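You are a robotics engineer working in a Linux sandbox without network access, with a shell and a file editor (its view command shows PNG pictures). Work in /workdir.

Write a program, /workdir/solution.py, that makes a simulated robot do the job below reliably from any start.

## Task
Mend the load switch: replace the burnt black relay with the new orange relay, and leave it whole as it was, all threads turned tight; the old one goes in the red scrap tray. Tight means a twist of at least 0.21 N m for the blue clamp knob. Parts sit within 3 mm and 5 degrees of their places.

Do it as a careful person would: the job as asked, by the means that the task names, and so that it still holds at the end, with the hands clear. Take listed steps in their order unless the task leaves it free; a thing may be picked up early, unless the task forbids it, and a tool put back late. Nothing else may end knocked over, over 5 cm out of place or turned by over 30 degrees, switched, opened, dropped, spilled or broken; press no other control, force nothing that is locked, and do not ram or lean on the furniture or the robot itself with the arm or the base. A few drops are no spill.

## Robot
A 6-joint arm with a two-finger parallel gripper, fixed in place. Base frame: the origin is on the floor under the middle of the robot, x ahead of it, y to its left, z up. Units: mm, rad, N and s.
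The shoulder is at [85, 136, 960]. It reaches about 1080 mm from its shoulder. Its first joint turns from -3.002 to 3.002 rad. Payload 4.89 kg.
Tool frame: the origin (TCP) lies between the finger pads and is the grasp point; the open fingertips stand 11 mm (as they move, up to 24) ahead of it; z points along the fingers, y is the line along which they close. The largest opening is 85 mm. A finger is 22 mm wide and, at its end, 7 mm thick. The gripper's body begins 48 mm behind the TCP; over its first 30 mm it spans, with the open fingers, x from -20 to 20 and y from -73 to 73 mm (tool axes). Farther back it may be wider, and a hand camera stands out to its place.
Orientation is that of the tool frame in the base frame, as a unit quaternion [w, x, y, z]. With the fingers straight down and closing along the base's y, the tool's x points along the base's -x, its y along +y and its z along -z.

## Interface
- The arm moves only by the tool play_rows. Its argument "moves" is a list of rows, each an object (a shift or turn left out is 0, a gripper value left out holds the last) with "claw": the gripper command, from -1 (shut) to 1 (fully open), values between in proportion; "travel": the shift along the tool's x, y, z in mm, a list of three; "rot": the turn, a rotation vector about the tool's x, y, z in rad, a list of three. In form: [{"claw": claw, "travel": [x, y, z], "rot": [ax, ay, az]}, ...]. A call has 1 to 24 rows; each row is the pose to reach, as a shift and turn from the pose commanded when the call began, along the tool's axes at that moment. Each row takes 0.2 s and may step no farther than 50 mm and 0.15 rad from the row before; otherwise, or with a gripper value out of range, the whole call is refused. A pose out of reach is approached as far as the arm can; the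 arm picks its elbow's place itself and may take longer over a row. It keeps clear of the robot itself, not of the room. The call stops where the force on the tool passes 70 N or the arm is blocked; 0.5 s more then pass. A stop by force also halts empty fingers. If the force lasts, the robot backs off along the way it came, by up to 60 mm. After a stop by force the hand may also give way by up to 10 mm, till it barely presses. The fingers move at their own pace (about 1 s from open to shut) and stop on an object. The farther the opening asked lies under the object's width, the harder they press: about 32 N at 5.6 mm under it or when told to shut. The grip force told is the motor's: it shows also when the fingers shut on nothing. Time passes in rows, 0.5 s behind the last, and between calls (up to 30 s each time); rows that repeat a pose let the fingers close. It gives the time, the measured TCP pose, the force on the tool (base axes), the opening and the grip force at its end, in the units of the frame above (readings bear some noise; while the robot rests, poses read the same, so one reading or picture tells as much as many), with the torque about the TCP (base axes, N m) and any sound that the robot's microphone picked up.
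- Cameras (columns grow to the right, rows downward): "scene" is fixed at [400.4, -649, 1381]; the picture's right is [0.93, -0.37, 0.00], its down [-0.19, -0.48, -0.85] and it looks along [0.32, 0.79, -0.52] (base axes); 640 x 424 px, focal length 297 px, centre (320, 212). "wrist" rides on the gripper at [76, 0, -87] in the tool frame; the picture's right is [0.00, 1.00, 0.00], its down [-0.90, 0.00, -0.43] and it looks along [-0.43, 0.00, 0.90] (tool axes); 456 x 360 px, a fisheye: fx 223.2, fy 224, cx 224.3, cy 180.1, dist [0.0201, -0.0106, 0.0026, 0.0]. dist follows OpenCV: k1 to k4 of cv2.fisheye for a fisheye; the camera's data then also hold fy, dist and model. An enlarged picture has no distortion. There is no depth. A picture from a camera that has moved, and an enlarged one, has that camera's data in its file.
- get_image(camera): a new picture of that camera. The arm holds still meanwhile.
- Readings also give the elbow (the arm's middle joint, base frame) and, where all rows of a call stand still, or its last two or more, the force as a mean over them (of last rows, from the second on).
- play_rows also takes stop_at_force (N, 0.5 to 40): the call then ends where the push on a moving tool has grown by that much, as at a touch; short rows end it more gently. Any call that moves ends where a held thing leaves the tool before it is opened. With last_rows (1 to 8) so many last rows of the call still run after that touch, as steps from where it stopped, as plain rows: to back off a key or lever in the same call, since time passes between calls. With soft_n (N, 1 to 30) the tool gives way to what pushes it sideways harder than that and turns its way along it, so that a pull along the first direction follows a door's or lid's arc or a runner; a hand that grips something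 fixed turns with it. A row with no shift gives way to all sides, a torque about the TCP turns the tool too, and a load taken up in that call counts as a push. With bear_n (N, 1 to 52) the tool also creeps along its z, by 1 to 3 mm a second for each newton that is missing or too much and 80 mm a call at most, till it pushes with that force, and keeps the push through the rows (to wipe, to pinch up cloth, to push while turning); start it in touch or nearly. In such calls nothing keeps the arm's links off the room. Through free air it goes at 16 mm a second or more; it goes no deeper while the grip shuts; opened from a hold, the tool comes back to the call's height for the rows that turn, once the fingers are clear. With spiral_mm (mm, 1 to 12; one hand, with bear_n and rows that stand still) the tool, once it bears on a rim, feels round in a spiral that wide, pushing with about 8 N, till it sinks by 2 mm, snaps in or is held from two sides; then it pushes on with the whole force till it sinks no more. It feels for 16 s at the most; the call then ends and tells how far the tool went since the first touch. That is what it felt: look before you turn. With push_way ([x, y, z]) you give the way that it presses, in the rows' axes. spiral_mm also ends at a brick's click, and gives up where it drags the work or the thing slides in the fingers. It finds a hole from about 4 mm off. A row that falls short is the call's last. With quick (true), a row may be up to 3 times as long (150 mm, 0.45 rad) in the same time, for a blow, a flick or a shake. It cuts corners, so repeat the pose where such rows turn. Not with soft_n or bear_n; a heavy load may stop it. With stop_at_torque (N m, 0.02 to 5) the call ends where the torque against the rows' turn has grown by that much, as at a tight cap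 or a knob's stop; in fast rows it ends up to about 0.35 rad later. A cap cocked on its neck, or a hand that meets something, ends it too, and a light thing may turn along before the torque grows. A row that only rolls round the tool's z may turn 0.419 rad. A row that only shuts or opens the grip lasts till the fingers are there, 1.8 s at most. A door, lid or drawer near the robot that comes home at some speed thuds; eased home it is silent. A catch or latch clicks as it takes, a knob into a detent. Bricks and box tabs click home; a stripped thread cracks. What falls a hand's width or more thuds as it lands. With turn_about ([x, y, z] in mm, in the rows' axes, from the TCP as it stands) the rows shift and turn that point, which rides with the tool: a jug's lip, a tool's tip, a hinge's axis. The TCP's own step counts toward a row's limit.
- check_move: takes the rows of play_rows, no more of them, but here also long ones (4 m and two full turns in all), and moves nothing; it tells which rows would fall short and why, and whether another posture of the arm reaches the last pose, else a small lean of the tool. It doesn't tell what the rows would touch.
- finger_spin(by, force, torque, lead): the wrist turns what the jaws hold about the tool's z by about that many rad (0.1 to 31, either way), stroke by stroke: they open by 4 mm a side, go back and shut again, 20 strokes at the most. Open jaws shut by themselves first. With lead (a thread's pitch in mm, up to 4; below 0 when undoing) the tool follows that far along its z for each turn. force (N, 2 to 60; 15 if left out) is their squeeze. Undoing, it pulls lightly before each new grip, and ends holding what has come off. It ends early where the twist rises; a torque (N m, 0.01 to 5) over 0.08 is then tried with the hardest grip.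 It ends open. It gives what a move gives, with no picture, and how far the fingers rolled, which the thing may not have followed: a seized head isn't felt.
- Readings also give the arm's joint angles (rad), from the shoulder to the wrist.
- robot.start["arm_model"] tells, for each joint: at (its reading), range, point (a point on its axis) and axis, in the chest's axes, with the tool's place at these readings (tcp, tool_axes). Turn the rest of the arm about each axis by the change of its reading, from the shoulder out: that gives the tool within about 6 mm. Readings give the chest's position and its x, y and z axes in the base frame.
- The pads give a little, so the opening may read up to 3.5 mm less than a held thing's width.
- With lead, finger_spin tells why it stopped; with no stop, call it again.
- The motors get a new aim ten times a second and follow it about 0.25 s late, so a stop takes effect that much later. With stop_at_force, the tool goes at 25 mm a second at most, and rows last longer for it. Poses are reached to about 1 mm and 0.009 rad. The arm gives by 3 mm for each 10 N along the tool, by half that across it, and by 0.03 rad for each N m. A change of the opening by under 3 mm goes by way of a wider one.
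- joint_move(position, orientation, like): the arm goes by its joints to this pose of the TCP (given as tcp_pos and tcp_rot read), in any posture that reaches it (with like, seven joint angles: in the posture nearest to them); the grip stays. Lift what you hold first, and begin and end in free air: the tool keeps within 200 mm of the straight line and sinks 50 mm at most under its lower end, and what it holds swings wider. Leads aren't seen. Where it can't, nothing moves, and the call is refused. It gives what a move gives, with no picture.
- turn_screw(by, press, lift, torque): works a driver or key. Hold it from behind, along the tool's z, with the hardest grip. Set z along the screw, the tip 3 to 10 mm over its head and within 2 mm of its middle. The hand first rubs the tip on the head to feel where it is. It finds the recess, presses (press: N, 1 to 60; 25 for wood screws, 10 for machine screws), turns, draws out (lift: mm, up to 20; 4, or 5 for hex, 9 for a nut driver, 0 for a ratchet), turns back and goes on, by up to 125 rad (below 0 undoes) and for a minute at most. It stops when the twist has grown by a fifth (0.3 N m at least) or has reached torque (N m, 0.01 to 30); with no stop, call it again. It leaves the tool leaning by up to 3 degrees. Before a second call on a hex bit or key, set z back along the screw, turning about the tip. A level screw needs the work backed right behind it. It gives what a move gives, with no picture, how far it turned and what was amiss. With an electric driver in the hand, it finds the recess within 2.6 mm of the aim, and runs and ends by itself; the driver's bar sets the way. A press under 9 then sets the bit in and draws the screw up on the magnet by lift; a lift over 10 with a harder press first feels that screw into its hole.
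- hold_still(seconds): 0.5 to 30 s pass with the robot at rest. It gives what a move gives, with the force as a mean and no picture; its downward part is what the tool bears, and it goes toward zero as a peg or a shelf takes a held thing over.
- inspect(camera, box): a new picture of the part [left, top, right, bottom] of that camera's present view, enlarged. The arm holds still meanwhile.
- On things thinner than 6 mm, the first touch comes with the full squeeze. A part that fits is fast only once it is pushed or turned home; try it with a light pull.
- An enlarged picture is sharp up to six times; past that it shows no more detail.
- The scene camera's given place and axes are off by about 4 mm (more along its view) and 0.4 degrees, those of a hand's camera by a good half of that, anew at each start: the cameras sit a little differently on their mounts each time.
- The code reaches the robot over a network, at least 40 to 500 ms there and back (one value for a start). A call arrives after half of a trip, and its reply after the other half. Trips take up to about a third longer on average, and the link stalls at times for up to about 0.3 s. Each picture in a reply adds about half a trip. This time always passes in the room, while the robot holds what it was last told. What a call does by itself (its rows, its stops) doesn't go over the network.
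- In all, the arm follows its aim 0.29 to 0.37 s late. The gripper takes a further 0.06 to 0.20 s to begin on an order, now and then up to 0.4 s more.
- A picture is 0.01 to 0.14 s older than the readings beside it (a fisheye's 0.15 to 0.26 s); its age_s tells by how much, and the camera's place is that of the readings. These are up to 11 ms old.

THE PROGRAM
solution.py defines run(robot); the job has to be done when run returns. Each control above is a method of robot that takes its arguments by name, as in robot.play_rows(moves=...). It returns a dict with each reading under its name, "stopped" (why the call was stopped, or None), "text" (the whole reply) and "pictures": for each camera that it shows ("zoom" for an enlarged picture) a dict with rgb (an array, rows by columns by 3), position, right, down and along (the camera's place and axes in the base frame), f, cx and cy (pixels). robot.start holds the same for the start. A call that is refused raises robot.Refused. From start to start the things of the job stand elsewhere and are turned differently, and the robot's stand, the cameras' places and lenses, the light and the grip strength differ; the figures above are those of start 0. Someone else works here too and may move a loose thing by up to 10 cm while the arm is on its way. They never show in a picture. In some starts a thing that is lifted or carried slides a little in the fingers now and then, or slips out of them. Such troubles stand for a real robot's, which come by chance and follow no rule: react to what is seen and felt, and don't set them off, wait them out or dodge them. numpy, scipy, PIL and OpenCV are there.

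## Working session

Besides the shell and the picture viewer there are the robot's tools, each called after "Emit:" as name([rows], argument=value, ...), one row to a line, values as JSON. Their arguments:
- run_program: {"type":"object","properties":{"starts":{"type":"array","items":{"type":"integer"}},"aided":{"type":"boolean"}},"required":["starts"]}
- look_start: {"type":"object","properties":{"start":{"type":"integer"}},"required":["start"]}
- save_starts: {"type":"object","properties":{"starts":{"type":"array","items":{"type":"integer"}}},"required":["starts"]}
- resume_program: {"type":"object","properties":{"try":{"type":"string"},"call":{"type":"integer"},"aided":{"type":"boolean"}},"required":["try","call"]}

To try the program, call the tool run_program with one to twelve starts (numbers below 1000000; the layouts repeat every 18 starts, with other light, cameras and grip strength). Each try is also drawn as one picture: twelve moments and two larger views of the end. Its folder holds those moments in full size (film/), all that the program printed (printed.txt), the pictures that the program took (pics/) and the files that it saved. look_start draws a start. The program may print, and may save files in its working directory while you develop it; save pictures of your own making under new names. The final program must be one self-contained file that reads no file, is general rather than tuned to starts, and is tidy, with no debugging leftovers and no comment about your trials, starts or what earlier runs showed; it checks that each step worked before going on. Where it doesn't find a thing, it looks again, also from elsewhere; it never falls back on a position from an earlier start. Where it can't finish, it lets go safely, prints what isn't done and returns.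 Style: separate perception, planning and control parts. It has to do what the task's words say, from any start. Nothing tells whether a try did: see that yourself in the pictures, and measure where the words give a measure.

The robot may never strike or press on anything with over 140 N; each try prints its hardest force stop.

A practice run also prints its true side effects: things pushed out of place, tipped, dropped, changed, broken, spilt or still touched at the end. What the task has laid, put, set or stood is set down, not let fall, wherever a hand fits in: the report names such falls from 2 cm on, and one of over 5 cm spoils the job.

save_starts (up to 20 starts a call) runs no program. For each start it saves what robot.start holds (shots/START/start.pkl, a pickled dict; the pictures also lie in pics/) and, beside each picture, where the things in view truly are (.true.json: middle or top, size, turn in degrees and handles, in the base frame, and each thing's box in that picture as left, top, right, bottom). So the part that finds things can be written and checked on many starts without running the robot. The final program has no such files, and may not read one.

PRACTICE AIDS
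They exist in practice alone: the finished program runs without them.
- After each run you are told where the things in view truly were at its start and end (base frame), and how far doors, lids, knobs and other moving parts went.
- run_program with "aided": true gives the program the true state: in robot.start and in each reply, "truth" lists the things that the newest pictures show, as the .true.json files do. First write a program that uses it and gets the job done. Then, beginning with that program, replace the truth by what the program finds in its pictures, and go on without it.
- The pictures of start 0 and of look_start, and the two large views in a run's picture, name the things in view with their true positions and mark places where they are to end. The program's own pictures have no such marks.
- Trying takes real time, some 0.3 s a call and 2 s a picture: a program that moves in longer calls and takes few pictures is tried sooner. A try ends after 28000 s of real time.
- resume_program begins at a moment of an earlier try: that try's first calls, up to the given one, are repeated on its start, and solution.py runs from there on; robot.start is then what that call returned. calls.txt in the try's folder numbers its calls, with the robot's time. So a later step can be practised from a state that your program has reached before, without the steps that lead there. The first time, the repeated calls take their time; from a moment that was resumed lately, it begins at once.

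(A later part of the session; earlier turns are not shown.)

View /workdir/pics/scene0.png

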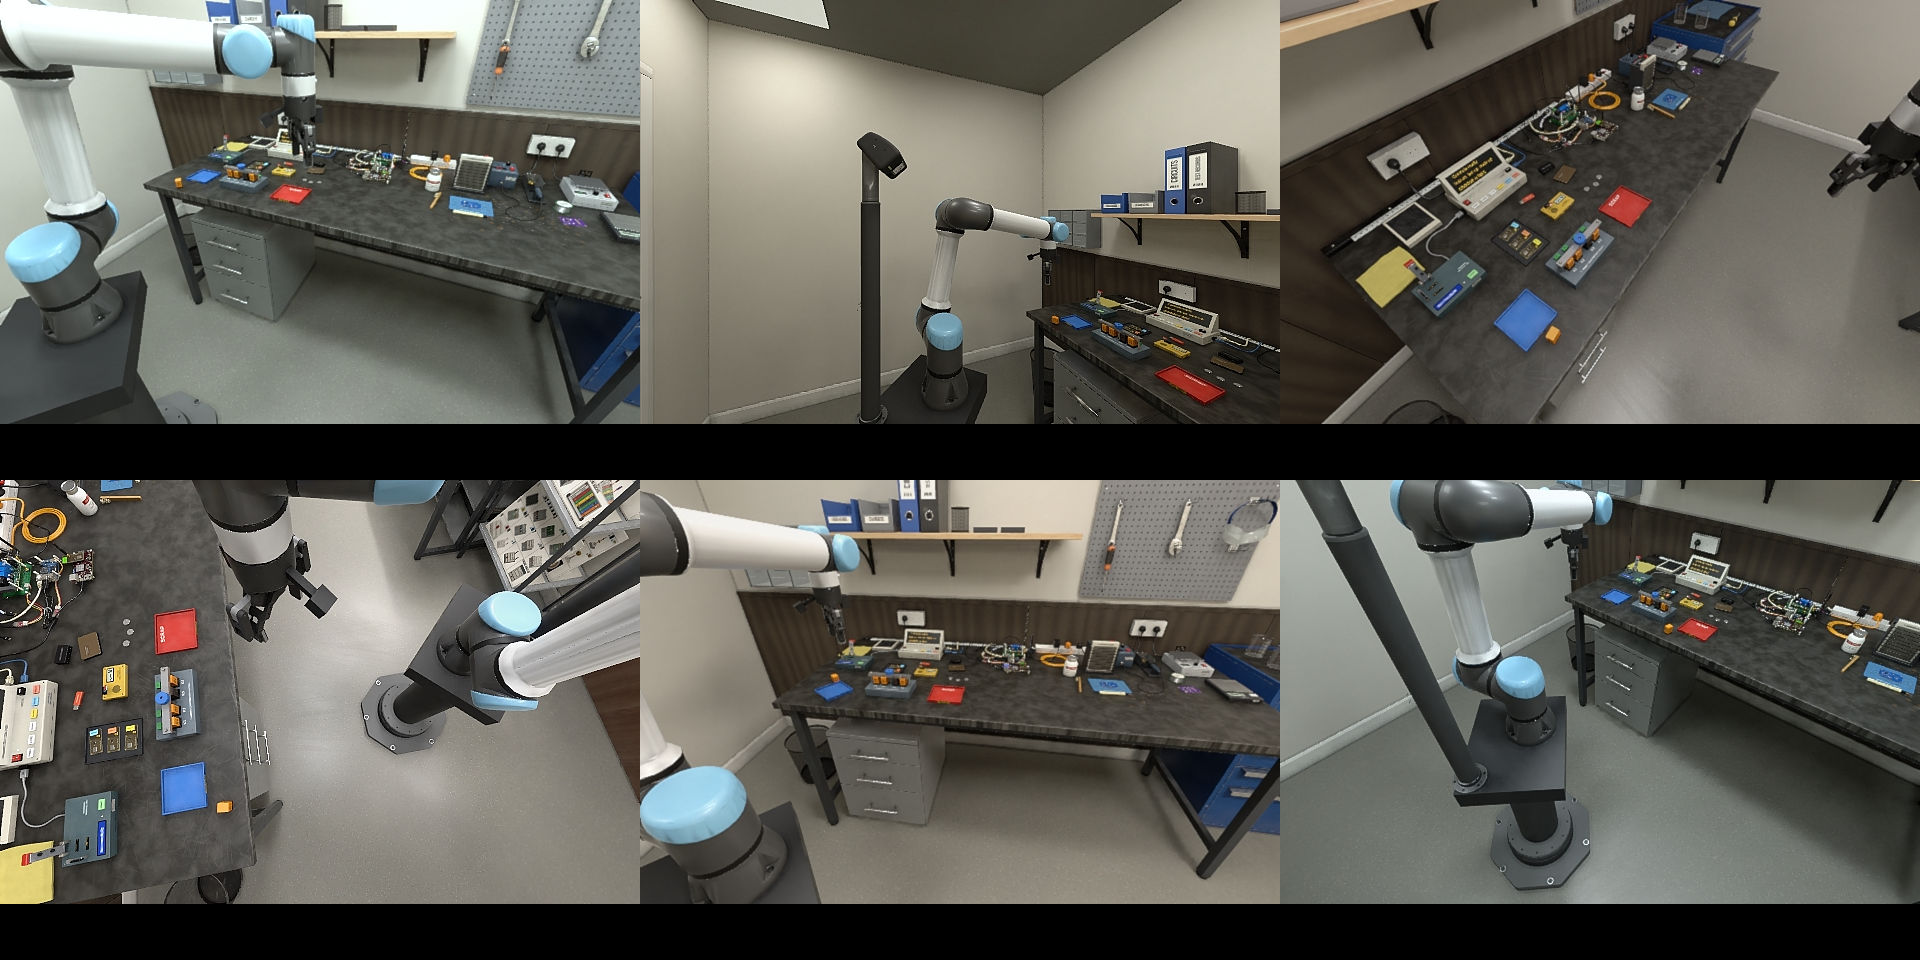

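View /workdir/pics/wrists.png

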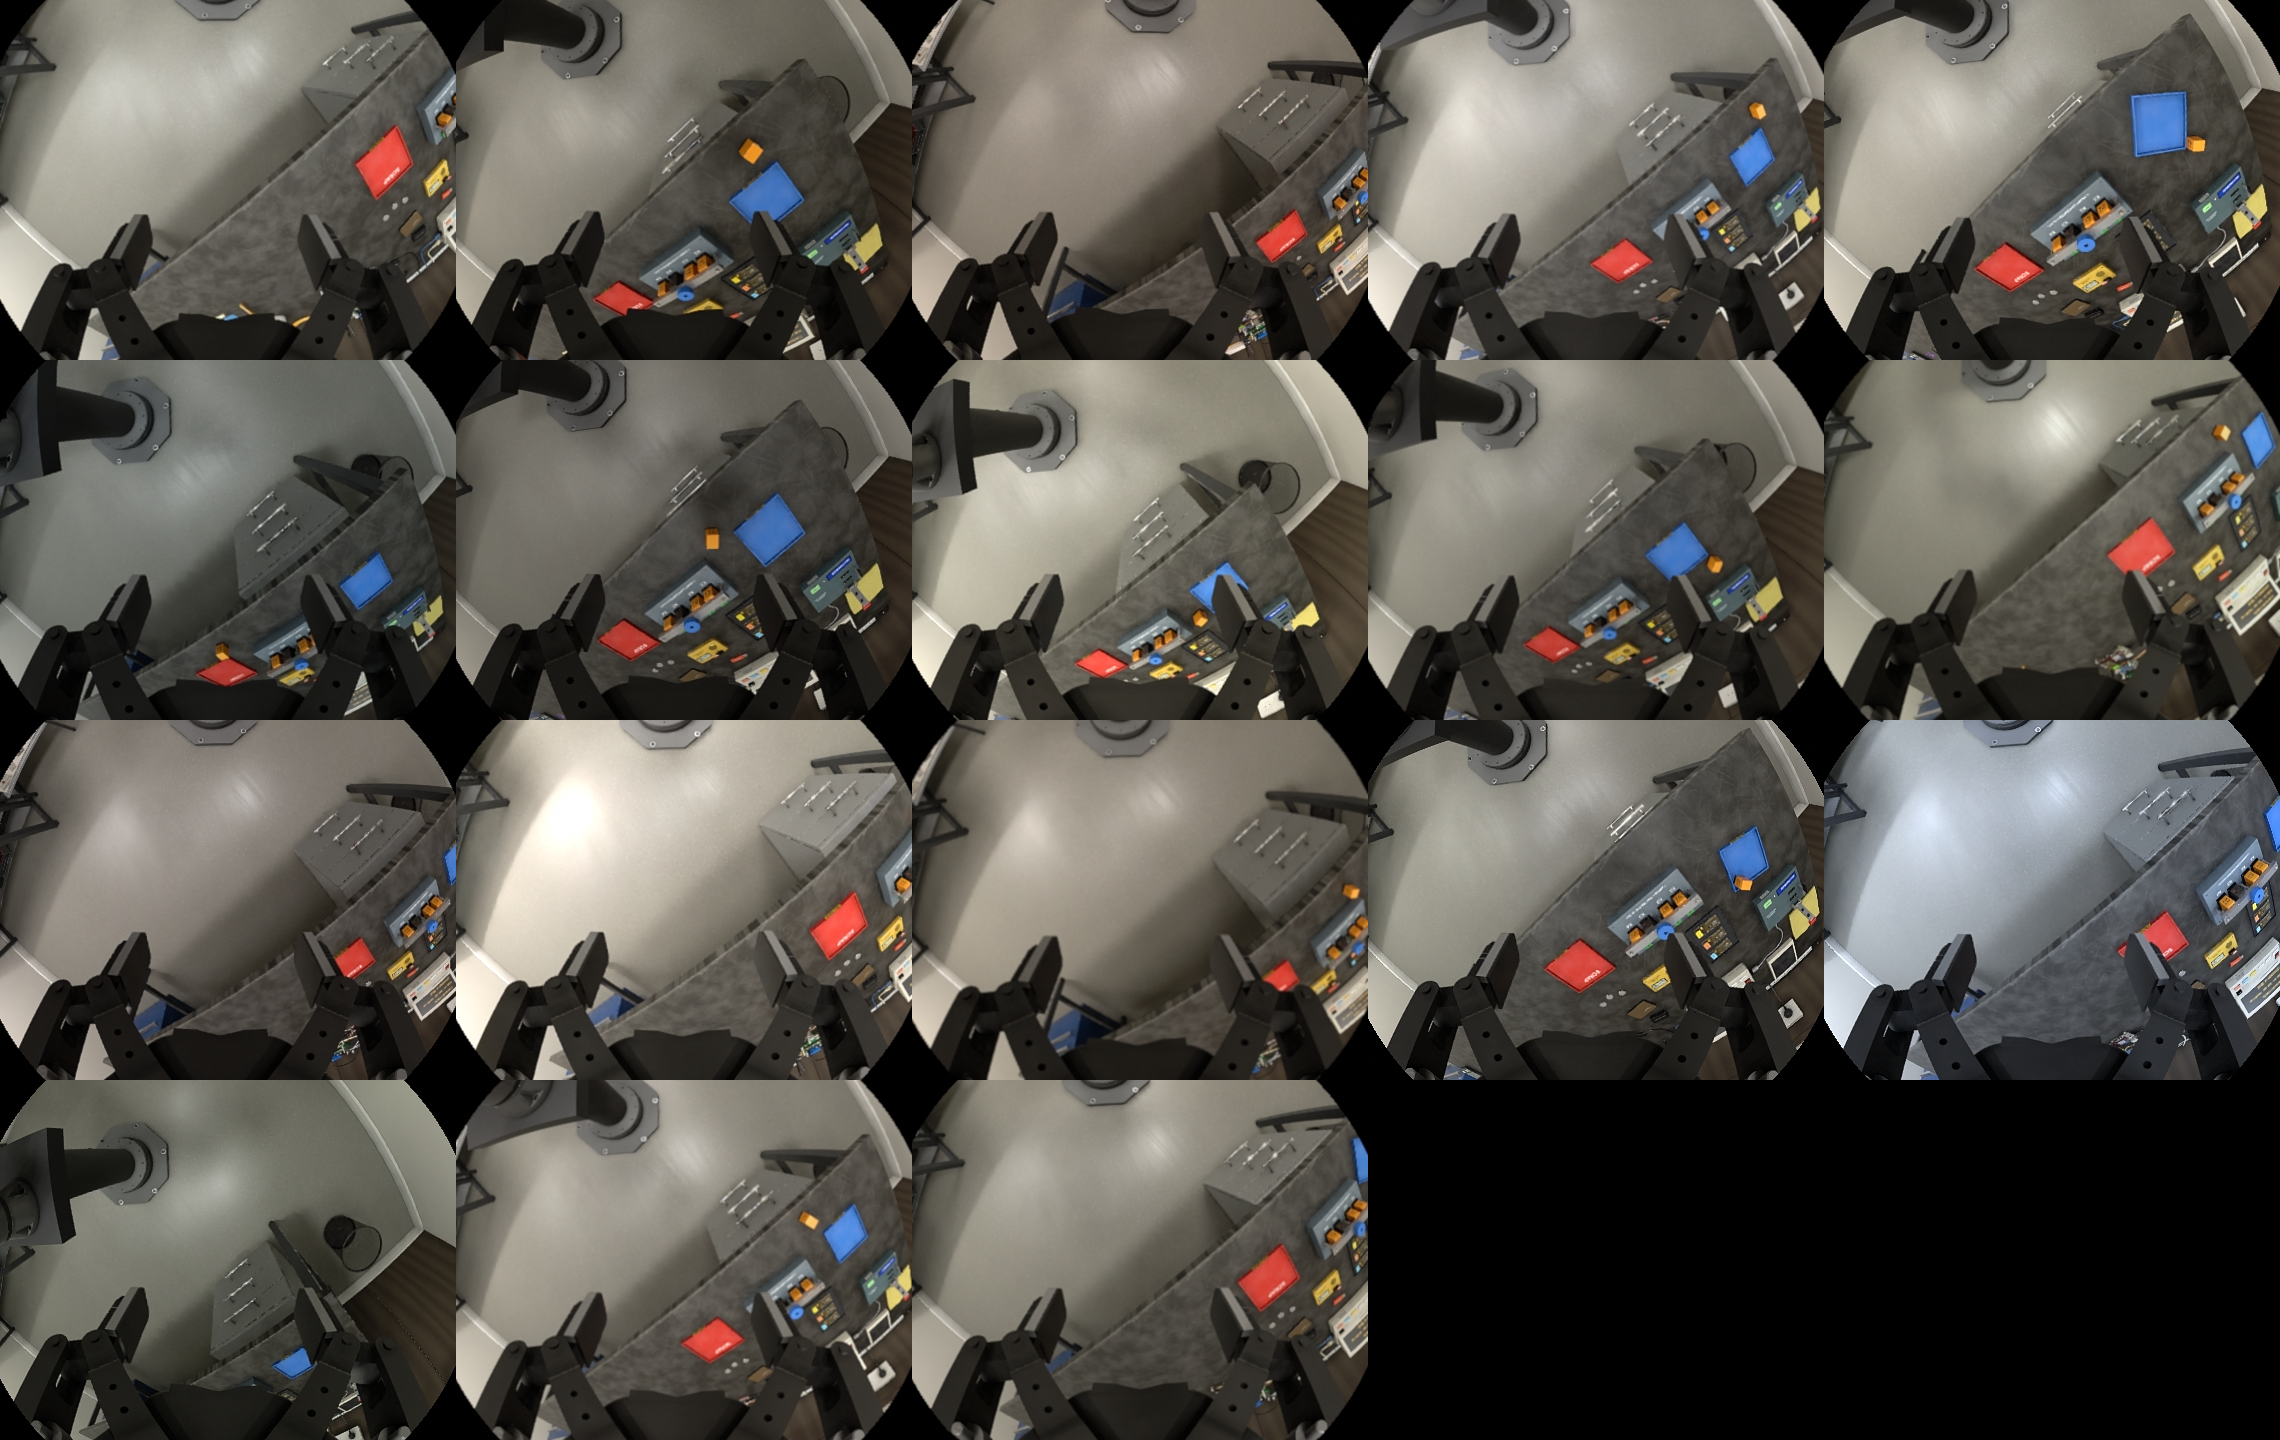

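```bash
mkdir -p /workdir/dev; cd /workdir; cat > dev/base.py <<'EOF'
import numpy as np, cv2, pickle
from scipy.spatial.transform import Rotation as Rot
def quat2R(q): return Rot.from_quat([q[1],q[2],q[3],q[0]]).as_matrix()
def down(yaw, tilt=0.0):
    """tool z down, tool x toward heading yaw (camera side)"""
    x=np.array([np.cos(yaw),np.sin(yaw),0]); z=np.array([0,0,-1.]); y=np.cross(z,x)
    return np.stack([x,y,z],1)@Rot.from_rotvec([0,tilt,0]).as_matrix()
class Arm:
    def __init__(s,robot):
        s.r=robot; s.take(robot.start); s.n=0
    def take(s,o):
        s.o=o; s.p=np.array(o['tcp_pos'],float); s.R=quat2R(o['tcp_rot']); return o
    def rows(s,p,R,step=40,astep=0.13,claw=None):
        t=s.R.T@(np.asarray(p)-s.p); w=Rot.from_matrix(s.R.T@R).as_rotvec()
        n=max(1,int(np.ceil(max(np.linalg.norm(t)/step,np.linalg.norm(w)/astep))))
        out=[dict(travel=(t*k/n).tolist(),rot=(w*k/n).tolist()) for k in range(1,n+1)]
        if claw is not None:
            for r in out: r['claw']=claw
        return out
    def go(s,p,R=None,step=40,claw=None,**kw):
        R=s.R if R is None else R
        while True:
            rows=s.rows(p,R,step,claw=claw)
            o=s.take(s.r.play_rows(moves=rows[:24],**kw))
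            if len(rows)<=24 or o['stopped']: break
        s.log('go',p)
        return o
    def log(s,tag,p=None):
        o=s.o
        print(tag,None if p is None else np.round(p,1),'t',o['clock'],'p',o['tcp_pos'],'F',o['force'],'M',o['moment'],'gap',o['finger_gap'],o['gripper_force'],'stop',o['stopped'])
    def grip(s,mm):
        o=s.take(s.r.play_rows(moves=[dict(claw=mm/42.5-1)])); s.log('grip %s'%mm); return o
    def pic(s,name,box=None,cam='wrist'):
        o=s.r.get_image(camera=cam) if box is None else s.r.inspect(camera=cam,box=box)
        p=list(o['pictures'].values())[0]
        pickle.dump(dict(pic=p,p=s.p,R=s.R,truth=o.get('truth')),open(name+'.pkl','wb'))
        return p
def truth(o,name):
    T=o['truth']
    if isinstance(T,dict): T=T['things']
    return [t for t in T if t['name']==name]
EOF
cat > dev/e1.py <<'EOF'
def run(robot):
    a=Arm(robot)
    print(robot.start['truth'])
    k=np.array(truth(robot.start,'blue clamp knob')[0]['centre'])
    u=np.array([1,-1,0])/2**.5; v=np.array([1,1,0])/2**.5
    R=down(np.radians(-135))
    o=a.go([k[0],k[1],1050],R); print(o['text'], o.keys(), o['pictures'].keys())
    a.pic('a')
    o=a.go([k[0],k[1],930],R)
    a.pic('b')
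    p=a.pic('c',[114,90,342,270]); print({k:v for k,v in p.items() if k!='rgb'},p['rgb'].shape)
    a.pic('d',[178,160,278,240])
    a.go(k-v*60+[0,0,40],down(np.radians(-135),-0.6))
    a.pic('e'); a.pic('f',[114,90,342,270])
    a.go([k[0],k[1],950],down(np.radians(-45)))
    a.pic('g'); a.pic('h',[114,90,342,270])
    a.go([k[0],k[1],950],down(np.radians(45)))
    a.pic('i'); a.pic('j',[114,90,342,270])
EOF
cat dev/base.py dev/e1.py > solution.py
```

```text
(no output)
```

Emit:
run_program(starts=[4], aided=true)

```text
start 4: the program ran to its end; ended at 17 s after 15 calls; force stops 0; side effects: none; picture: runs/003_start4/film.png
truly, at the start (base frame, mm): clamp bar middle [598.0, 484.0, 874.0], turned -45.0 degrees; orange relay middle [558.0, 524.0, 852.0], turned -45.0 degrees; orange relay middle [581.0, 501.0, 852.0], turned -45.0 degrees; orange relay middle [434.0, 701.0, 817.0], turned -174.0 degrees; orange relay middle [637.0, 445.0, 852.0], turned -45.0 degrees; blue clamp knob middle [598.0, 484.0, 887.0], turned -45.0 degrees; burnt black relay middle [614.0, 468.0, 852.0], turned -45.0 degrees; red scrap tray top [760.0, 322.0, 804.0], turned -45.0 degrees; load switch middle [598.0, 484.0, 845.0], turned -45.0 degrees; blue spares tray middle [404.0, 624.0, 805.0], turned -79.0 degrees; spare radio module with the yellow sticker middle [646.0, 624.0, 807.0], turned -48.0 degrees
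truly, at the end (base frame, mm): clamp bar middle [598.0, 484.0, 874.0], turned -45.0 degrees; orange relay middle [558.0, 524.0, 852.0], turned -45.0 degrees; orange relay middle [581.0, 501.0, 852.0], turned -45.0 degrees; orange relay middle [434.0, 701.0, 817.0], turned -174.0 degrees; orange relay middle [637.0, 445.0, 852.0], turned -45.0 degrees; blue clamp knob middle [598.0, 484.0, 887.0], turned -45.0 degrees; burnt black relay middle [614.0, 468.0, 852.0], turned -45.0 degrees; red scrap tray top [760.0, 322.0, 804.0], turned -45.0 degrees; load switch middle [598.0, 484.0, 845.0], turned -45.0 degrees; spare radio module with the yellow sticker middle [646.0, 624.0, 807.0], turned -48.0 degrees; tester contact arm middle [782.0, 561.0, 834.0], turned to -40.0 degrees (shut -40.0, open 0.0); spare radio module with the orange sticker middle [681.0, 655.0, 807.0], turned -44.0 degrees; black module tray middle [679.0, 658.0, 804.0], turned -45.0 degrees; coin cell tester middle [792.0, 537.0, 811.0], turned -45.0 degrees; red scrap tray middle [760.0, 322.0, 805.0], turned -45.0 degrees; spare radio module with the blue sticker middle [716.0, 687.0, 807.0], turned -40.0 degrees
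truly, parts that move: START key slides from 0 (shut) to 2 (open) mm: -0 at the start, -0 to -0 on the way, -0 at the end; tester contact arm turns from -40 (shut) to 0 (open) degrees: -40 at the start, -40 to -40 on the way, -40 at the end
, {'name': 'orange relay', 'centre': [637.0, 445.0, 852.0], 'size': [21.0, 27.0, 35.0], 'yaw': -45.0, 'tilt': 0, 'foot_top_z': [834.0, 869.0]}, {'name': 'blue clamp knob', 'centre': [598.0, 484.0, 887.0], 'size': [30.0, 30.0, 17.0], 'yaw': -45.0, 'tilt': 0, 'foot_top_z': [879.0, 896.0]}, {'name': 'burnt black relay', 'centre': [614.0, 468.0, 852.0], 'size': [21.0, 27.0, 35.0], 'yaw': -45.0, 'tilt': 0, 'foot_top_z': [834.0, 869.0]}, {'name': 'red scrap tray', 'top': [760.0, 322.0, 804.0], 'size': [120.0, 110.0], 'yaw': -45.0}, {'name': 'load switch', 'centre': [598.0, 484.0, 845.0], 'size': [180.0, 104.0, 91.0], 'yaw': -45.0, 'tilt': 0, 'foot_top_z': [800.0, 891.0]}, {'name': 'blue spares tray', 'centre': [404.0, 624.0, 805.0], 'size': [110.0, 110.0, 11.0], 'yaw': -79.0, 'tilt': 0, 'foot_top_z': [800.0, 811.0]}, {'name': 'spare radio module with the yellow sticker', 'centre': [646.0, 624.0, 807.0], 'size': [66.0, 31.0, 9.0], 'yaw': -48.0, 'tilt': 0, 'foot_top_z': [802.0, 811.0]}]
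go [ 598.  484. 1050.] t 2.2 p [597.4, 483.5, 1050.8] F [0.2, 0.5, 0.3] M [-0.02, 0.03, -0.01] gap 85.3 0.2 stop None
clock: 2.2
tcp_pos: [597.4, 483.5, 1050.8]
tcp_rot: [-0.001, -0.384, 0.923, 0.002]
force: [0.2, 0.5, 0.3]
moment: [-0.02, 0.03, -0.01]
finger_gap: 85.3
gripper_force: 0.2
joint angles: [0.545, 0.543, 0.0, 1.107, 1.648, 1.567, -0.243]
elbow: [243.2, 116.9, 1323.4]
joints allow a turn about the tool's z of: [3.142, -2.793]
chest position: [0.1, 0.0, 960.0]
chest axes: [[1.0, 0.0, -0.0001], [0.0, 1.0, 0.0], [0.0001, 0.0, 1.0]] dict_keys(['stopped', 'text', 'clock', 'tcp_pos', 'tcp_rot', 'force', 'moment', 'finger_gap', 'gripper_force', 'joint angles', 'elbow', "joints allow a turn about the tool's z of", 'chest position', 'chest axes', 'truth', 'pictures']) dict_keys([])
go [598. 484. 930.] t 4.4 p [600.7, 483.9, 928.9] F [-1.3, 0.1, -0.2] M [0.01, -0.01, -0.04] gap 85.3 0.0 stop None
{'position': array([ 548.1,  429.7, 1015.7]), 'right': array([-0.708 ,  0.7063, -0.0048]), 'down': array([0.6359, 0.6405, 0.4306]), 'along': array([ 0.3072,  0.3017, -0.9026]), 'f': 384.9, 'cx': 218.8, 'cy': 228.1, 'age_s': 0.214} (456, 456, 3)
go [555.6 441.6 927. ] t 7.5 p [553.6, 441.2, 928.3] F [-0.6, -0.1, 0.2] M [0.02, 0.0, -0.02] gap 85.3 0.1 stop None
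go [598. 484. 950.] t 11.8 p [598.2, 484.8, 949.1] F [0.1, 0.5, -0.3] M [-0.01, 0.0, -0.01] gap 85.3 0.0 stop None
go [598. 484. 950.] t 15.8 p [597.3, 485.4, 949.4] F [-0.2, -0.1, -0.1] M [0.02, -0.02, -0.04] gap 85.3 0.1 stop None
```

```bash
cd /workdir; ls -R runs/003_start4; cat runs/003_start4/calls.txt | cut -c1-200; cat > dev/mont.py <<'EOF'
import sys,pickle,cv2,numpy as np
def mont(ims,out,cols=3,size=640,labels=None):
    rows=(len(ims)+cols-1)//cols
    sc=[size/im.shape[1] for im in ims]
    H=max(int(im.shape[0]*s) for im,s in zip(ims,sc))+1
    M=np.zeros((rows*H,cols*size,3),np.uint8)
    for i,(im,s) in enumerate(zip(ims,sc)):
        im=cv2.resize(im,(size,int(im.shape[0]*s)),interpolation=cv2.INTER_CUBIC if s>1 else cv2.INTER_AREA)
        if labels: cv2.putText(im,labels[i],(4,16),0,0.5,(255,255,0),1)
        M[(i//cols)*H:(i//cols)*H+im.shape[0],(i%cols)*size:(i%cols+1)*size]=im
    cv2.imwrite(out,M[...,::-1])
if __name__=='__main__':
    cols,size=int(sys.argv[1]),int(sys.argv[2])
    fs=sys.argv[3:]
    ims=[pickle.load(open(f,'rb'))['pic']['rgb'] if f.endswith('pkl') else cv2.imread(f)[...,::-1] for f in fs]
    mont(ims,'/workdir/pics/m.png',cols,size,['/'.join(f.split('/')[-3:]).replace('pics/','').replace('runs/','') for f in fs])
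EOF
python3 dev/mont.py 3 640 $(find runs/003_start4 -name '[b-j].pkl' | sort)
```

```text
runs/003_start4:
a.pkl
b.pkl
c.pkl
calls.txt
d.pkl
e.pkl
f.pkl
film
film.png
g.pkl
h.pkl
i.pkl
j.pkl
pics
printed.txt
solution.py

runs/003_start4/film:
00_0s.png
01_0s.png
02_5s.png
03_5s.png
04_5s.png
05_5s.png
06_12s.png
07_12s.png
08_12s.png
09_12s.png
10_17s.png
11_17s.png

runs/003_start4/pics:
000_scene.json
000_scene.png
000_wrist.json
000_wrist.png
002_wrist.json
002_wrist.png
004_wrist.json
004_wrist.png
005_zoom.json
005_zoom.png
007_zoom.json
007_zoom.png
009_wrist.json
009_wrist.png
010_zoom.json
010_zoom.png
013_wrist.json
013_wrist.png
014_zoom.json
014_zoom.png
016_wrist.json
016_wrist.png
017_zoom.json
017_zoom.png
1 2.2 s play_rows
2 2.5 s get_image
3 4.4 s play_rows
4 4.7 s get_image
5 5.1 s inspect
6 5.4 s inspect
7 7.5 s play_rows
8 7.8 s get_image
9 8.2 s inspect
10 11.8 s play_rows
11 12.1 s get_image
12 12.5 s inspect
13 15.8 s play_rows
14 16.0 s get_image
15 16.4 s inspect
```

View /workdir/pics/m.png

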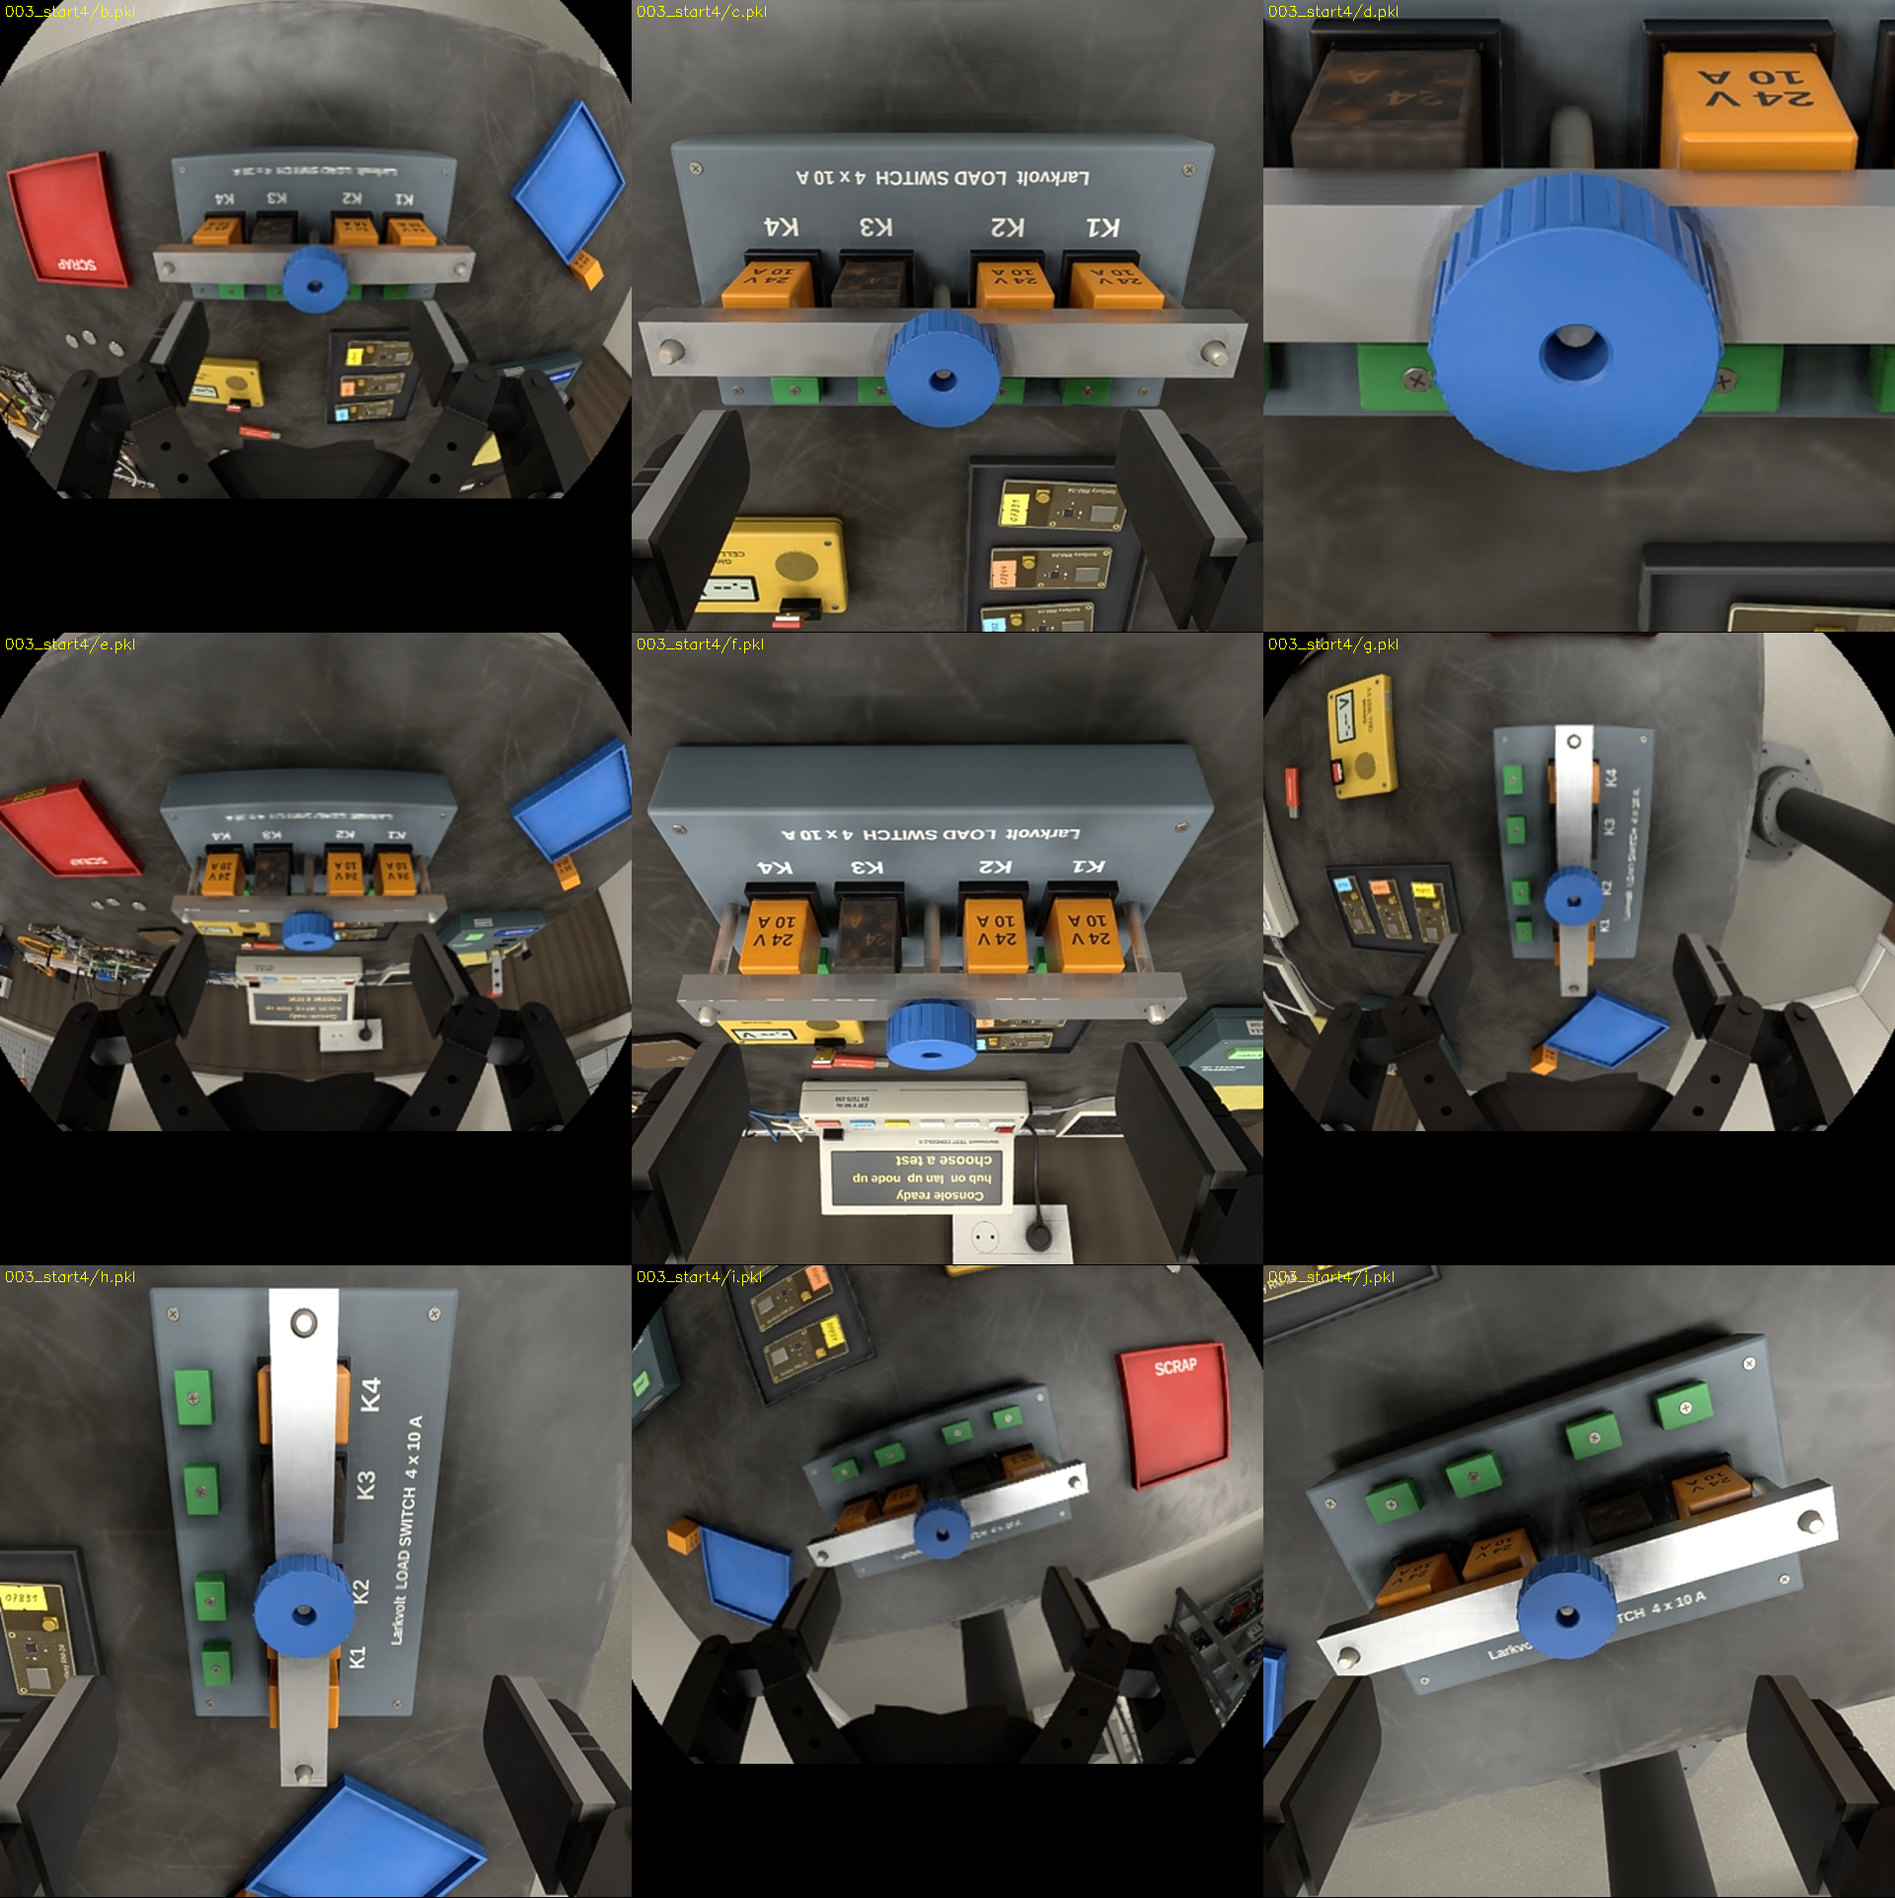

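```bash
cd /workdir; cat > dev/e2.py <<'EOF'
def run(robot):
    a=Arm(robot)
    k=np.array(truth(robot.start,'blue clamp knob')[0]['centre'])
    u=np.array([1,-1,0])/2**.5; v=np.array([1,1,0])/2**.5
    R=down(np.radians(-135))
    def err(p,R): print('   err',np.round(a.p-p,1),np.round(Rot.from_matrix(a.R@R.T).as_rotvec(),4))
    def fine(p,R,n=3):
        for i in range(n):
            a.go(p,R); err(p,R)
    p=np.array([k[0],k[1],930])
    a.go(p+[0,0,100],R)
    a.go(p,R); err(p,R)
    for i in range(3):
        a.take(robot.hold_still(seconds=0.5)); err(p,R)
    fine(p,R,5)
    for d in ([0.3,0,0],[0.3,0,0],[0.3,0,0],[0.3,0,0],[-0.3,0,0],[-0.3,0,0],[-0.3,0,0],[-0.3,0,0],[0,0.5,0],[0,0.5,0],[0,-.5,0],[0,-.5,0],[0,0,.5],[0,0,.5],[0,0,-.5],[0,0,-.5]):
        p0=a.p.copy()
        a.take(robot.play_rows(moves=[dict(travel=d)]))
        print(d,np.round(R.T@(a.p-p0),2),a.o['tcp_rot'],a.o['joint angles'])
    a.grip(45)
    p=np.array([k[0],k[1],895.])
    fine(p+[0,0,20],R,1)
    fine(p,R,3)
    a.pic('a',[154,150,294,290])
    a.grip(24); a.pic('b',[154,150,294,290])
    o=a.take(robot.hold_still(seconds=0.5)); a.log('hold')
    a.grip(40)
    o=a.take(robot.finger_spin(by=-31,lead=-1.0,torque=0.6)); print(o['text'])
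    a.pic('c',[154,150,294,290])
EOF
cat dev/base.py dev/e2.py > solution.py
```

```text
(no output)
```

Emit:
run_program(starts=[4], aided=true)

```text
start 4: the program ran to its end; ended at 117 s after 38 calls; force stops 0; side effects: none; picture: runs/004_start4/film.png
truly, at the start (base frame, mm): clamp bar middle [598.0, 484.0, 874.0], turned -45.0 degrees; orange relay middle [558.0, 524.0, 852.0], turned -45.0 degrees; orange relay middle [581.0, 501.0, 852.0], turned -45.0 degrees; orange relay middle [434.0, 701.0, 817.0], turned -174.0 degrees; orange relay middle [637.0, 445.0, 852.0], turned -45.0 degrees; blue clamp knob middle [598.0, 484.0, 887.0], turned -45.0 degrees; burnt black relay middle [614.0, 468.0, 852.0], turned -45.0 degrees; red scrap tray top [760.0, 322.0, 804.0], turned -45.0 degrees; load switch middle [598.0, 484.0, 845.0], turned -45.0 degrees; blue spares tray middle [404.0, 624.0, 805.0], turned -79.0 degrees; spare radio module with the yellow sticker middle [646.0, 624.0, 807.0], turned -48.0 degrees
truly, at the end (base frame, mm): clamp bar middle [598.0, 484.0, 874.0], turned -45.0 degrees; orange relay middle [558.0, 524.0, 852.0], turned -45.0 degrees; orange relay middle [581.0, 501.0, 852.0], turned -45.0 degrees; orange relay middle [434.0, 701.0, 817.0], turned -174.0 degrees; orange relay middle [637.0, 445.0, 852.0], turned -45.0 degrees; blue clamp knob middle [598.0, 484.0, 890.0], turned 94.0 degrees; burnt black relay middle [614.0, 468.0, 852.0], turned -45.0 degrees; red scrap tray top [760.0, 322.0, 804.0], turned -45.0 degrees; load switch middle [598.0, 484.0, 845.0], turned -45.0 degrees; spare radio module with the yellow sticker middle [646.0, 624.0, 807.0], turned -48.0 degrees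; tester contact arm middle [782.0, 561.0, 834.0], turned to -40.0 degrees (shut -40.0, open 0.0); spare radio module with the orange sticker middle [681.0, 655.0, 807.0], turned -44.0 degrees; black module tray middle [679.0, 658.0, 804.0], turned -45.0 degrees; coin cell tester middle [792.0, 537.0, 811.0], turned -45.0 degrees; red scrap tray middle [760.0, 322.0, 805.0], turned -45.0 degrees; spare radio module with the blue sticker middle [716.0, 687.0, 807.0], turned -40.0 degrees
truly, parts that move: START key slides from 0 (shut) to 2 (open) mm: -0 at the start, -0 to -0 on the way, -0 at the end; tester contact arm turns from -40 (shut) to 0 (open) degrees: -40 at the start, -40 to -40 on the way, -40 at the end
36]
[-0.3, 0, 0] [-1.06 -0.07  0.2 ] [-0.001, -0.382, 0.924, -0.001] [0.548, 0.613, 0.0, 1.312, 1.922, 1.574, -0.236]
[0, 0.5, 0] [1.13 0.   0.  ] [0.0, -0.382, 0.924, -0.001] [0.548, 0.609, 0.0, 1.316, 1.925, 1.574, -0.236]
[0, 0.5, 0] [0.07 0.07 0.  ] [0.0, -0.382, 0.924, -0.001] [0.548, 0.609, 0.0, 1.316, 1.925, 1.574, -0.236]
[0, -0.5, 0] [-1.27  0.14  0.1 ] [-0.001, -0.382, 0.924, -0.001] [0.548, 0.613, 0.0, 1.312, 1.923, 1.574, -0.236]
[0, -0.5, 0] [0. 0. 0.] [0.0, -0.382, 0.924, -0.001] [0.548, 0.613, 0.0, 1.312, 1.923, 1.574, -0.236]
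[0, 0, 0.5] [0. 0. 0.] [0.0, -0.382, 0.924, -0.001] [0.548, 0.613, 0.0, 1.312, 1.923, 1.574, -0.236]
[0, 0, 0.5] [ 0.07 -0.07  0.9 ] [0.0, -0.382, 0.924, -0.002] [0.548, 0.613, 0.0, 1.314, 1.925, 1.574, -0.236]
[0, 0, -0.5] [ 0.92 -0.21  0.  ] [0.0, -0.382, 0.924, -0.001] [0.548, 0.611, 0.0, 1.318, 1.927, 1.574, -0.236]
[0, 0, -0.5] [0.07 0.07 0.  ] [0.0, -0.382, 0.924, -0.001] [0.548, 0.611, 0.0, 1.318, 1.927, 1.574, -0.236]
grip 45 None t 33.9 p [597.0, 483.8, 929.4] F [-0.1, -0.3, 1.0] M [-0.02, 0.0, 0.01] gap 45.2 0.2 stop None
go [598. 484. 915.] t 35.0 p [597.7, 484.7, 915.1] F [0.2, -0.2, -0.8] M [0.01, 0.0, 0.04] gap 45.2 0.1 stop None
   err [-0.3  0.7  0.1] [ 0.0014  0.0071 -0.0014]
go [598. 484. 895.] t 36.2 p [598.7, 482.8, 900.6] F [-3.9, -1.7, 12.0] M [0.0, 0.18, 0.05] gap 45.4 1.7 stop None
   err [ 0.7 -1.2  5.6] [ 0.      0.     -0.0014]
go [598. 484. 895.] t 37.4 p [598.3, 483.2, 900.3] F [-4.2, -3.2, 22.0] M [-0.13, 0.14, 0.0] gap 46.7 4.1 stop None
   err [ 0.3 -0.8  5.3] [-0.0022 -0.0052 -0.0014]
go [598. 484. 895.] t 39.2 p [598.0, 483.5, 900.4] F [-7.5, -8.3, 32.6] M [-0.29, 0.14, -0.26] gap 46.7 7.4 stop None
   err [ 0.  -0.5  5.4] [-0.0014 -0.0071 -0.0014]
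grip 24 None t 42.2 p [597.8, 484.9, 902.5] F [-6.5, -5.4, 38.0] M [-0.3, 0.07, 0.04] gap 29.9 19.3 stop None
hold None t 43.8 p [597.7, 484.9, 902.5] F [-5.0, -5.3, 37.1] M [-0.17, 0.26, 0.04] gap 29.9 18.8 stop None
grip 40 None t 46.0 p [597.8, 484.9, 902.5] F [0.7, 0.2, -1.5] M [-0.04, -0.04, 0.0] gap 39.8 0.0 stop None
clock: 116.5
tcp_pos: [597.2, 483.6, 905.4]
tcp_rot: [0.002, 0.999, 0.044, 0.002]
force: [0.2, 0.0, 0.4]
mean force: [-0.04, 0.05, -0.18]
moment: [0.0, 0.0, 0.01]
finger_gap: 44.6
gripper_force: 0.1
joint angles: [0.548, 0.63, 0.0, 1.351, 1.983, 1.576, -2.681]
elbow: [268.6, 137.4, 1303.1]
chest position: [-0.0, -0.0, 959.8]
chest axes: [[1.0, 0.0, 0.0], [0.0, 1.0, 0.0], [0.0, 0.0, 1.0]]
fingers rolled: -15.01
strokes: 6
```

```bash
cd /workdir; head -48 runs/004_start4/printed.txt | cut -c1-150; python3 dev/mont.py 3 500 runs/004_start4/[abc].pkl
```

```text
go [ 598.  484. 1030.] t 2.3 p [596.7, 483.2, 1030.8] F [0.2, 0.5, 0.1] M [-0.02, 0.02, -0.01] gap 85.3 0.2 stop None
go [598. 484. 930.] t 3.8 p [600.4, 484.5, 929.9] F [0.1, 0.3, -1.1] M [0.02, 0.03, 0.01] gap 85.3 0.2 stop None
   err [ 2.4  0.5 -0.1] [-0.0022 -0.0052 -0.0014]
   err [ 2.3  0.6 -0.2] [-0.0022 -0.0052 -0.0014]
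   err [ 2.3  0.6 -0.2] [-0.0022 -0.0052 -0.0014]
   err [ 2.3  0.6 -0.3] [-0.0022 -0.0052 -0.0014]
go [598. 484. 930.] t 8.8 p [597.5, 484.2, 929.8] F [0.1, 0.0, -0.1] M [-0.02, 0.0, 0.02] gap 85.3 0.1 stop None
   err [-0.5  0.2 -0.2] [ 0.0029  0.0034 -0.0014]
go [598. 484. 930.] t 9.9 p [598.4, 483.5, 930.0] F [-0.2, 0.1, -0.3] M [-0.01, 0.0, -0.02] gap 85.3 0.1 stop None
   err [ 0.4 -0.5  0. ] [-0.0022 -0.0052 -0.0014]
go [598. 484. 930.] t 11.1 p [597.5, 484.1, 929.9] F [0.4, -0.3, 0.4] M [0.0, 0.0, 0.0] gap 85.3 0.1 stop None
   err [-0.5  0.1 -0.1] [0.0029 0.0034 0.0068]
go [598. 484. 930.] t 12.2 p [598.8, 484.2, 929.9] F [0.2, 0.6, 0.4] M [0.02, 0.0, -0.02] gap 85.3 0.0 stop None
   err [ 0.8  0.2 -0.1] [-0.0029 -0.0034 -0.0014]
go [598. 484. 930.] t 13.4 p [597.0, 483.9, 929.9] F [0.3, -0.7, -0.1] M [-0.01, 0.02, 0.02] gap 85.3 0.2 stop None
   err [-1.  -0.1 -0.1] [-0.0037 -0.0015 -0.0014]
[0.3, 0, 0] [0.07 0.07 0.  ] [0.0, -0.382, 0.924, -0.001] [0.548, 0.609, 0.0, 1.316, 1.925, 1.574, -0.236]
[0.3, 0, 0] [0. 0. 0.] [0.0, -0.382, 0.924, -0.001] [0.548, 0.609, 0.0, 1.316, 1.925, 1.574, -0.236]
[0.3, 0, 0] [0. 0. 0.] [0.0, -0.382, 0.924, -0.001] [0.548, 0.609, 0.0, 1.316, 1.925, 1.574, -0.236]
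[0.3, 0, 0] [ 0.92 -0.35 -0.1 ] [0.0, -0.382, 0.924, -0.001] [0.548, 0.607, 0.0, 1.319, 1.927, 1.574, -0.236]
[-0.3, 0, 0] [0.07 0.07 0.  ] [0.0, -0.382, 0.924, -0.001] [0.548, 0.607, 0.0, 1.319, 1.925, 1.574, -0.236]
[-0.3, 0, 0] [-0.92  0.21 -0.1 ] [0.0, -0.382, 0.924, -0.001] [0.548, 0.609, 0.0, 1.316, 1.923, 1.574, -0.236]
[-0.3, 0, 0] [0. 0. 0.] [0.0, -0.382, 0.924, -0.001] [0.548, 0.609, 0.0, 1.316, 1.925, 1.574, -0.236]
[-0.3, 0, 0] [-1.06 -0.07  0.2 ] [-0.001, -0.382, 0.924, -0.001] [0.548, 0.613, 0.0, 1.312, 1.922, 1.574, -0.236]
[0, 0.5, 0] [1.13 0.   0.  ] [0.0, -0.382, 0.924, -0.001] [0.548, 0.609, 0.0, 1.316, 1.925, 1.574, -0.236]
[0, 0.5, 0] [0.07 0.07 0.  ] [0.0, -0.382, 0.924, -0.001] [0.548, 0.609, 0.0, 1.316, 1.925, 1.574, -0.236]
[0, -0.5, 0] [-1.27  0.14  0.1 ] [-0.001, -0.382, 0.924, -0.001] [0.548, 0.613, 0.0, 1.312, 1.923, 1.574, -0.236]
[0, -0.5, 0] [0. 0. 0.] [0.0, -0.382, 0.924, -0.001] [0.548, 0.613, 0.0, 1.312, 1.923, 1.574, -0.236]
[0, 0, 0.5] [0. 0. 0.] [0.0, -0.382, 0.924, -0.001] [0.548, 0.613, 0.0, 1.312, 1.923, 1.574, -0.236]
[0, 0, 0.5] [ 0.07 -0.07  0.9 ] [0.0, -0.382, 0.924, -0.002] [0.548, 0.613, 0.0, 1.314, 1.925, 1.574, -0.236]
[0, 0, -0.5] [ 0.92 -0.21  0.  ] [0.0, -0.382, 0.924, -0.001] [0.548, 0.611, 0.0, 1.318, 1.927, 1.574, -0.236]
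[0, 0, -0.5] [0.07 0.07 0.  ] [0.0, -0.382, 0.924, -0.001] [0.548, 0.611, 0.0, 1.318, 1.927, 1.574, -0.236]
grip 45 None t 33.9 p [597.0, 483.8, 929.4] F [-0.1, -0.3, 1.0] M [-0.02, 0.0, 0.01] gap 45.2 0.2 stop None
go [598. 484. 915.] t 35.0 p [597.7, 484.7, 915.1] F [0.2, -0.2, -0.8] M [0.01, 0.0, 0.04] gap 45.2 0.1 stop None
   err [-0.3  0.7  0.1] [ 0.0014  0.0071 -0.0014]
go [598. 484. 895.] t 36.2 p [598.7, 482.8, 900.6] F [-3.9, -1.7, 12.0] M [0.0, 0.18, 0.05] gap 45.4 1.7 stop None
   err [ 0.7 -1.2  5.6] [ 0.      0.     -0.0014]
go [598. 484. 895.] t 37.4 p [598.3, 483.2, 900.3] F [-4.2, -3.2, 22.0] M [-0.13, 0.14, 0.0] gap 46.7 4.1 stop None
   err [ 0.3 -0.8  5.3] [-0.0022 -0.0052 -0.0014]
go [598. 484. 895.] t 39.2 p [598.0, 483.5, 900.4] F [-7.5, -8.3, 32.6] M [-0.29, 0.14, -0.26] gap 46.7 7.4 stop None
   err [ 0.  -0.5  5.4] [-0.0014 -0.0071 -0.0014]
grip 24 None t 42.2 p [597.8, 484.9, 902.5] F [-6.5, -5.4, 38.0] M [-0.3, 0.07, 0.04] gap 29.9 19.3 stop None
hold None t 43.8 p [597.7, 484.9, 902.5] F [-5.0, -5.3, 37.1] M [-0.17, 0.26, 0.04] gap 29.9 18.8 stop None
grip 40 None t 46.0 p [597.8, 484.9, 902.5] F [0.7, 0.2, -1.5] M [-0.04, -0.04, 0.0] gap 39.8 0.0 stop None
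clock: 116.5
tcp_pos: [597.2, 483.6, 905.4]
tcp_rot: [0.002, 0.999, 0.044, 0.002]
force: [0.2, 0.0, 0.4]
```

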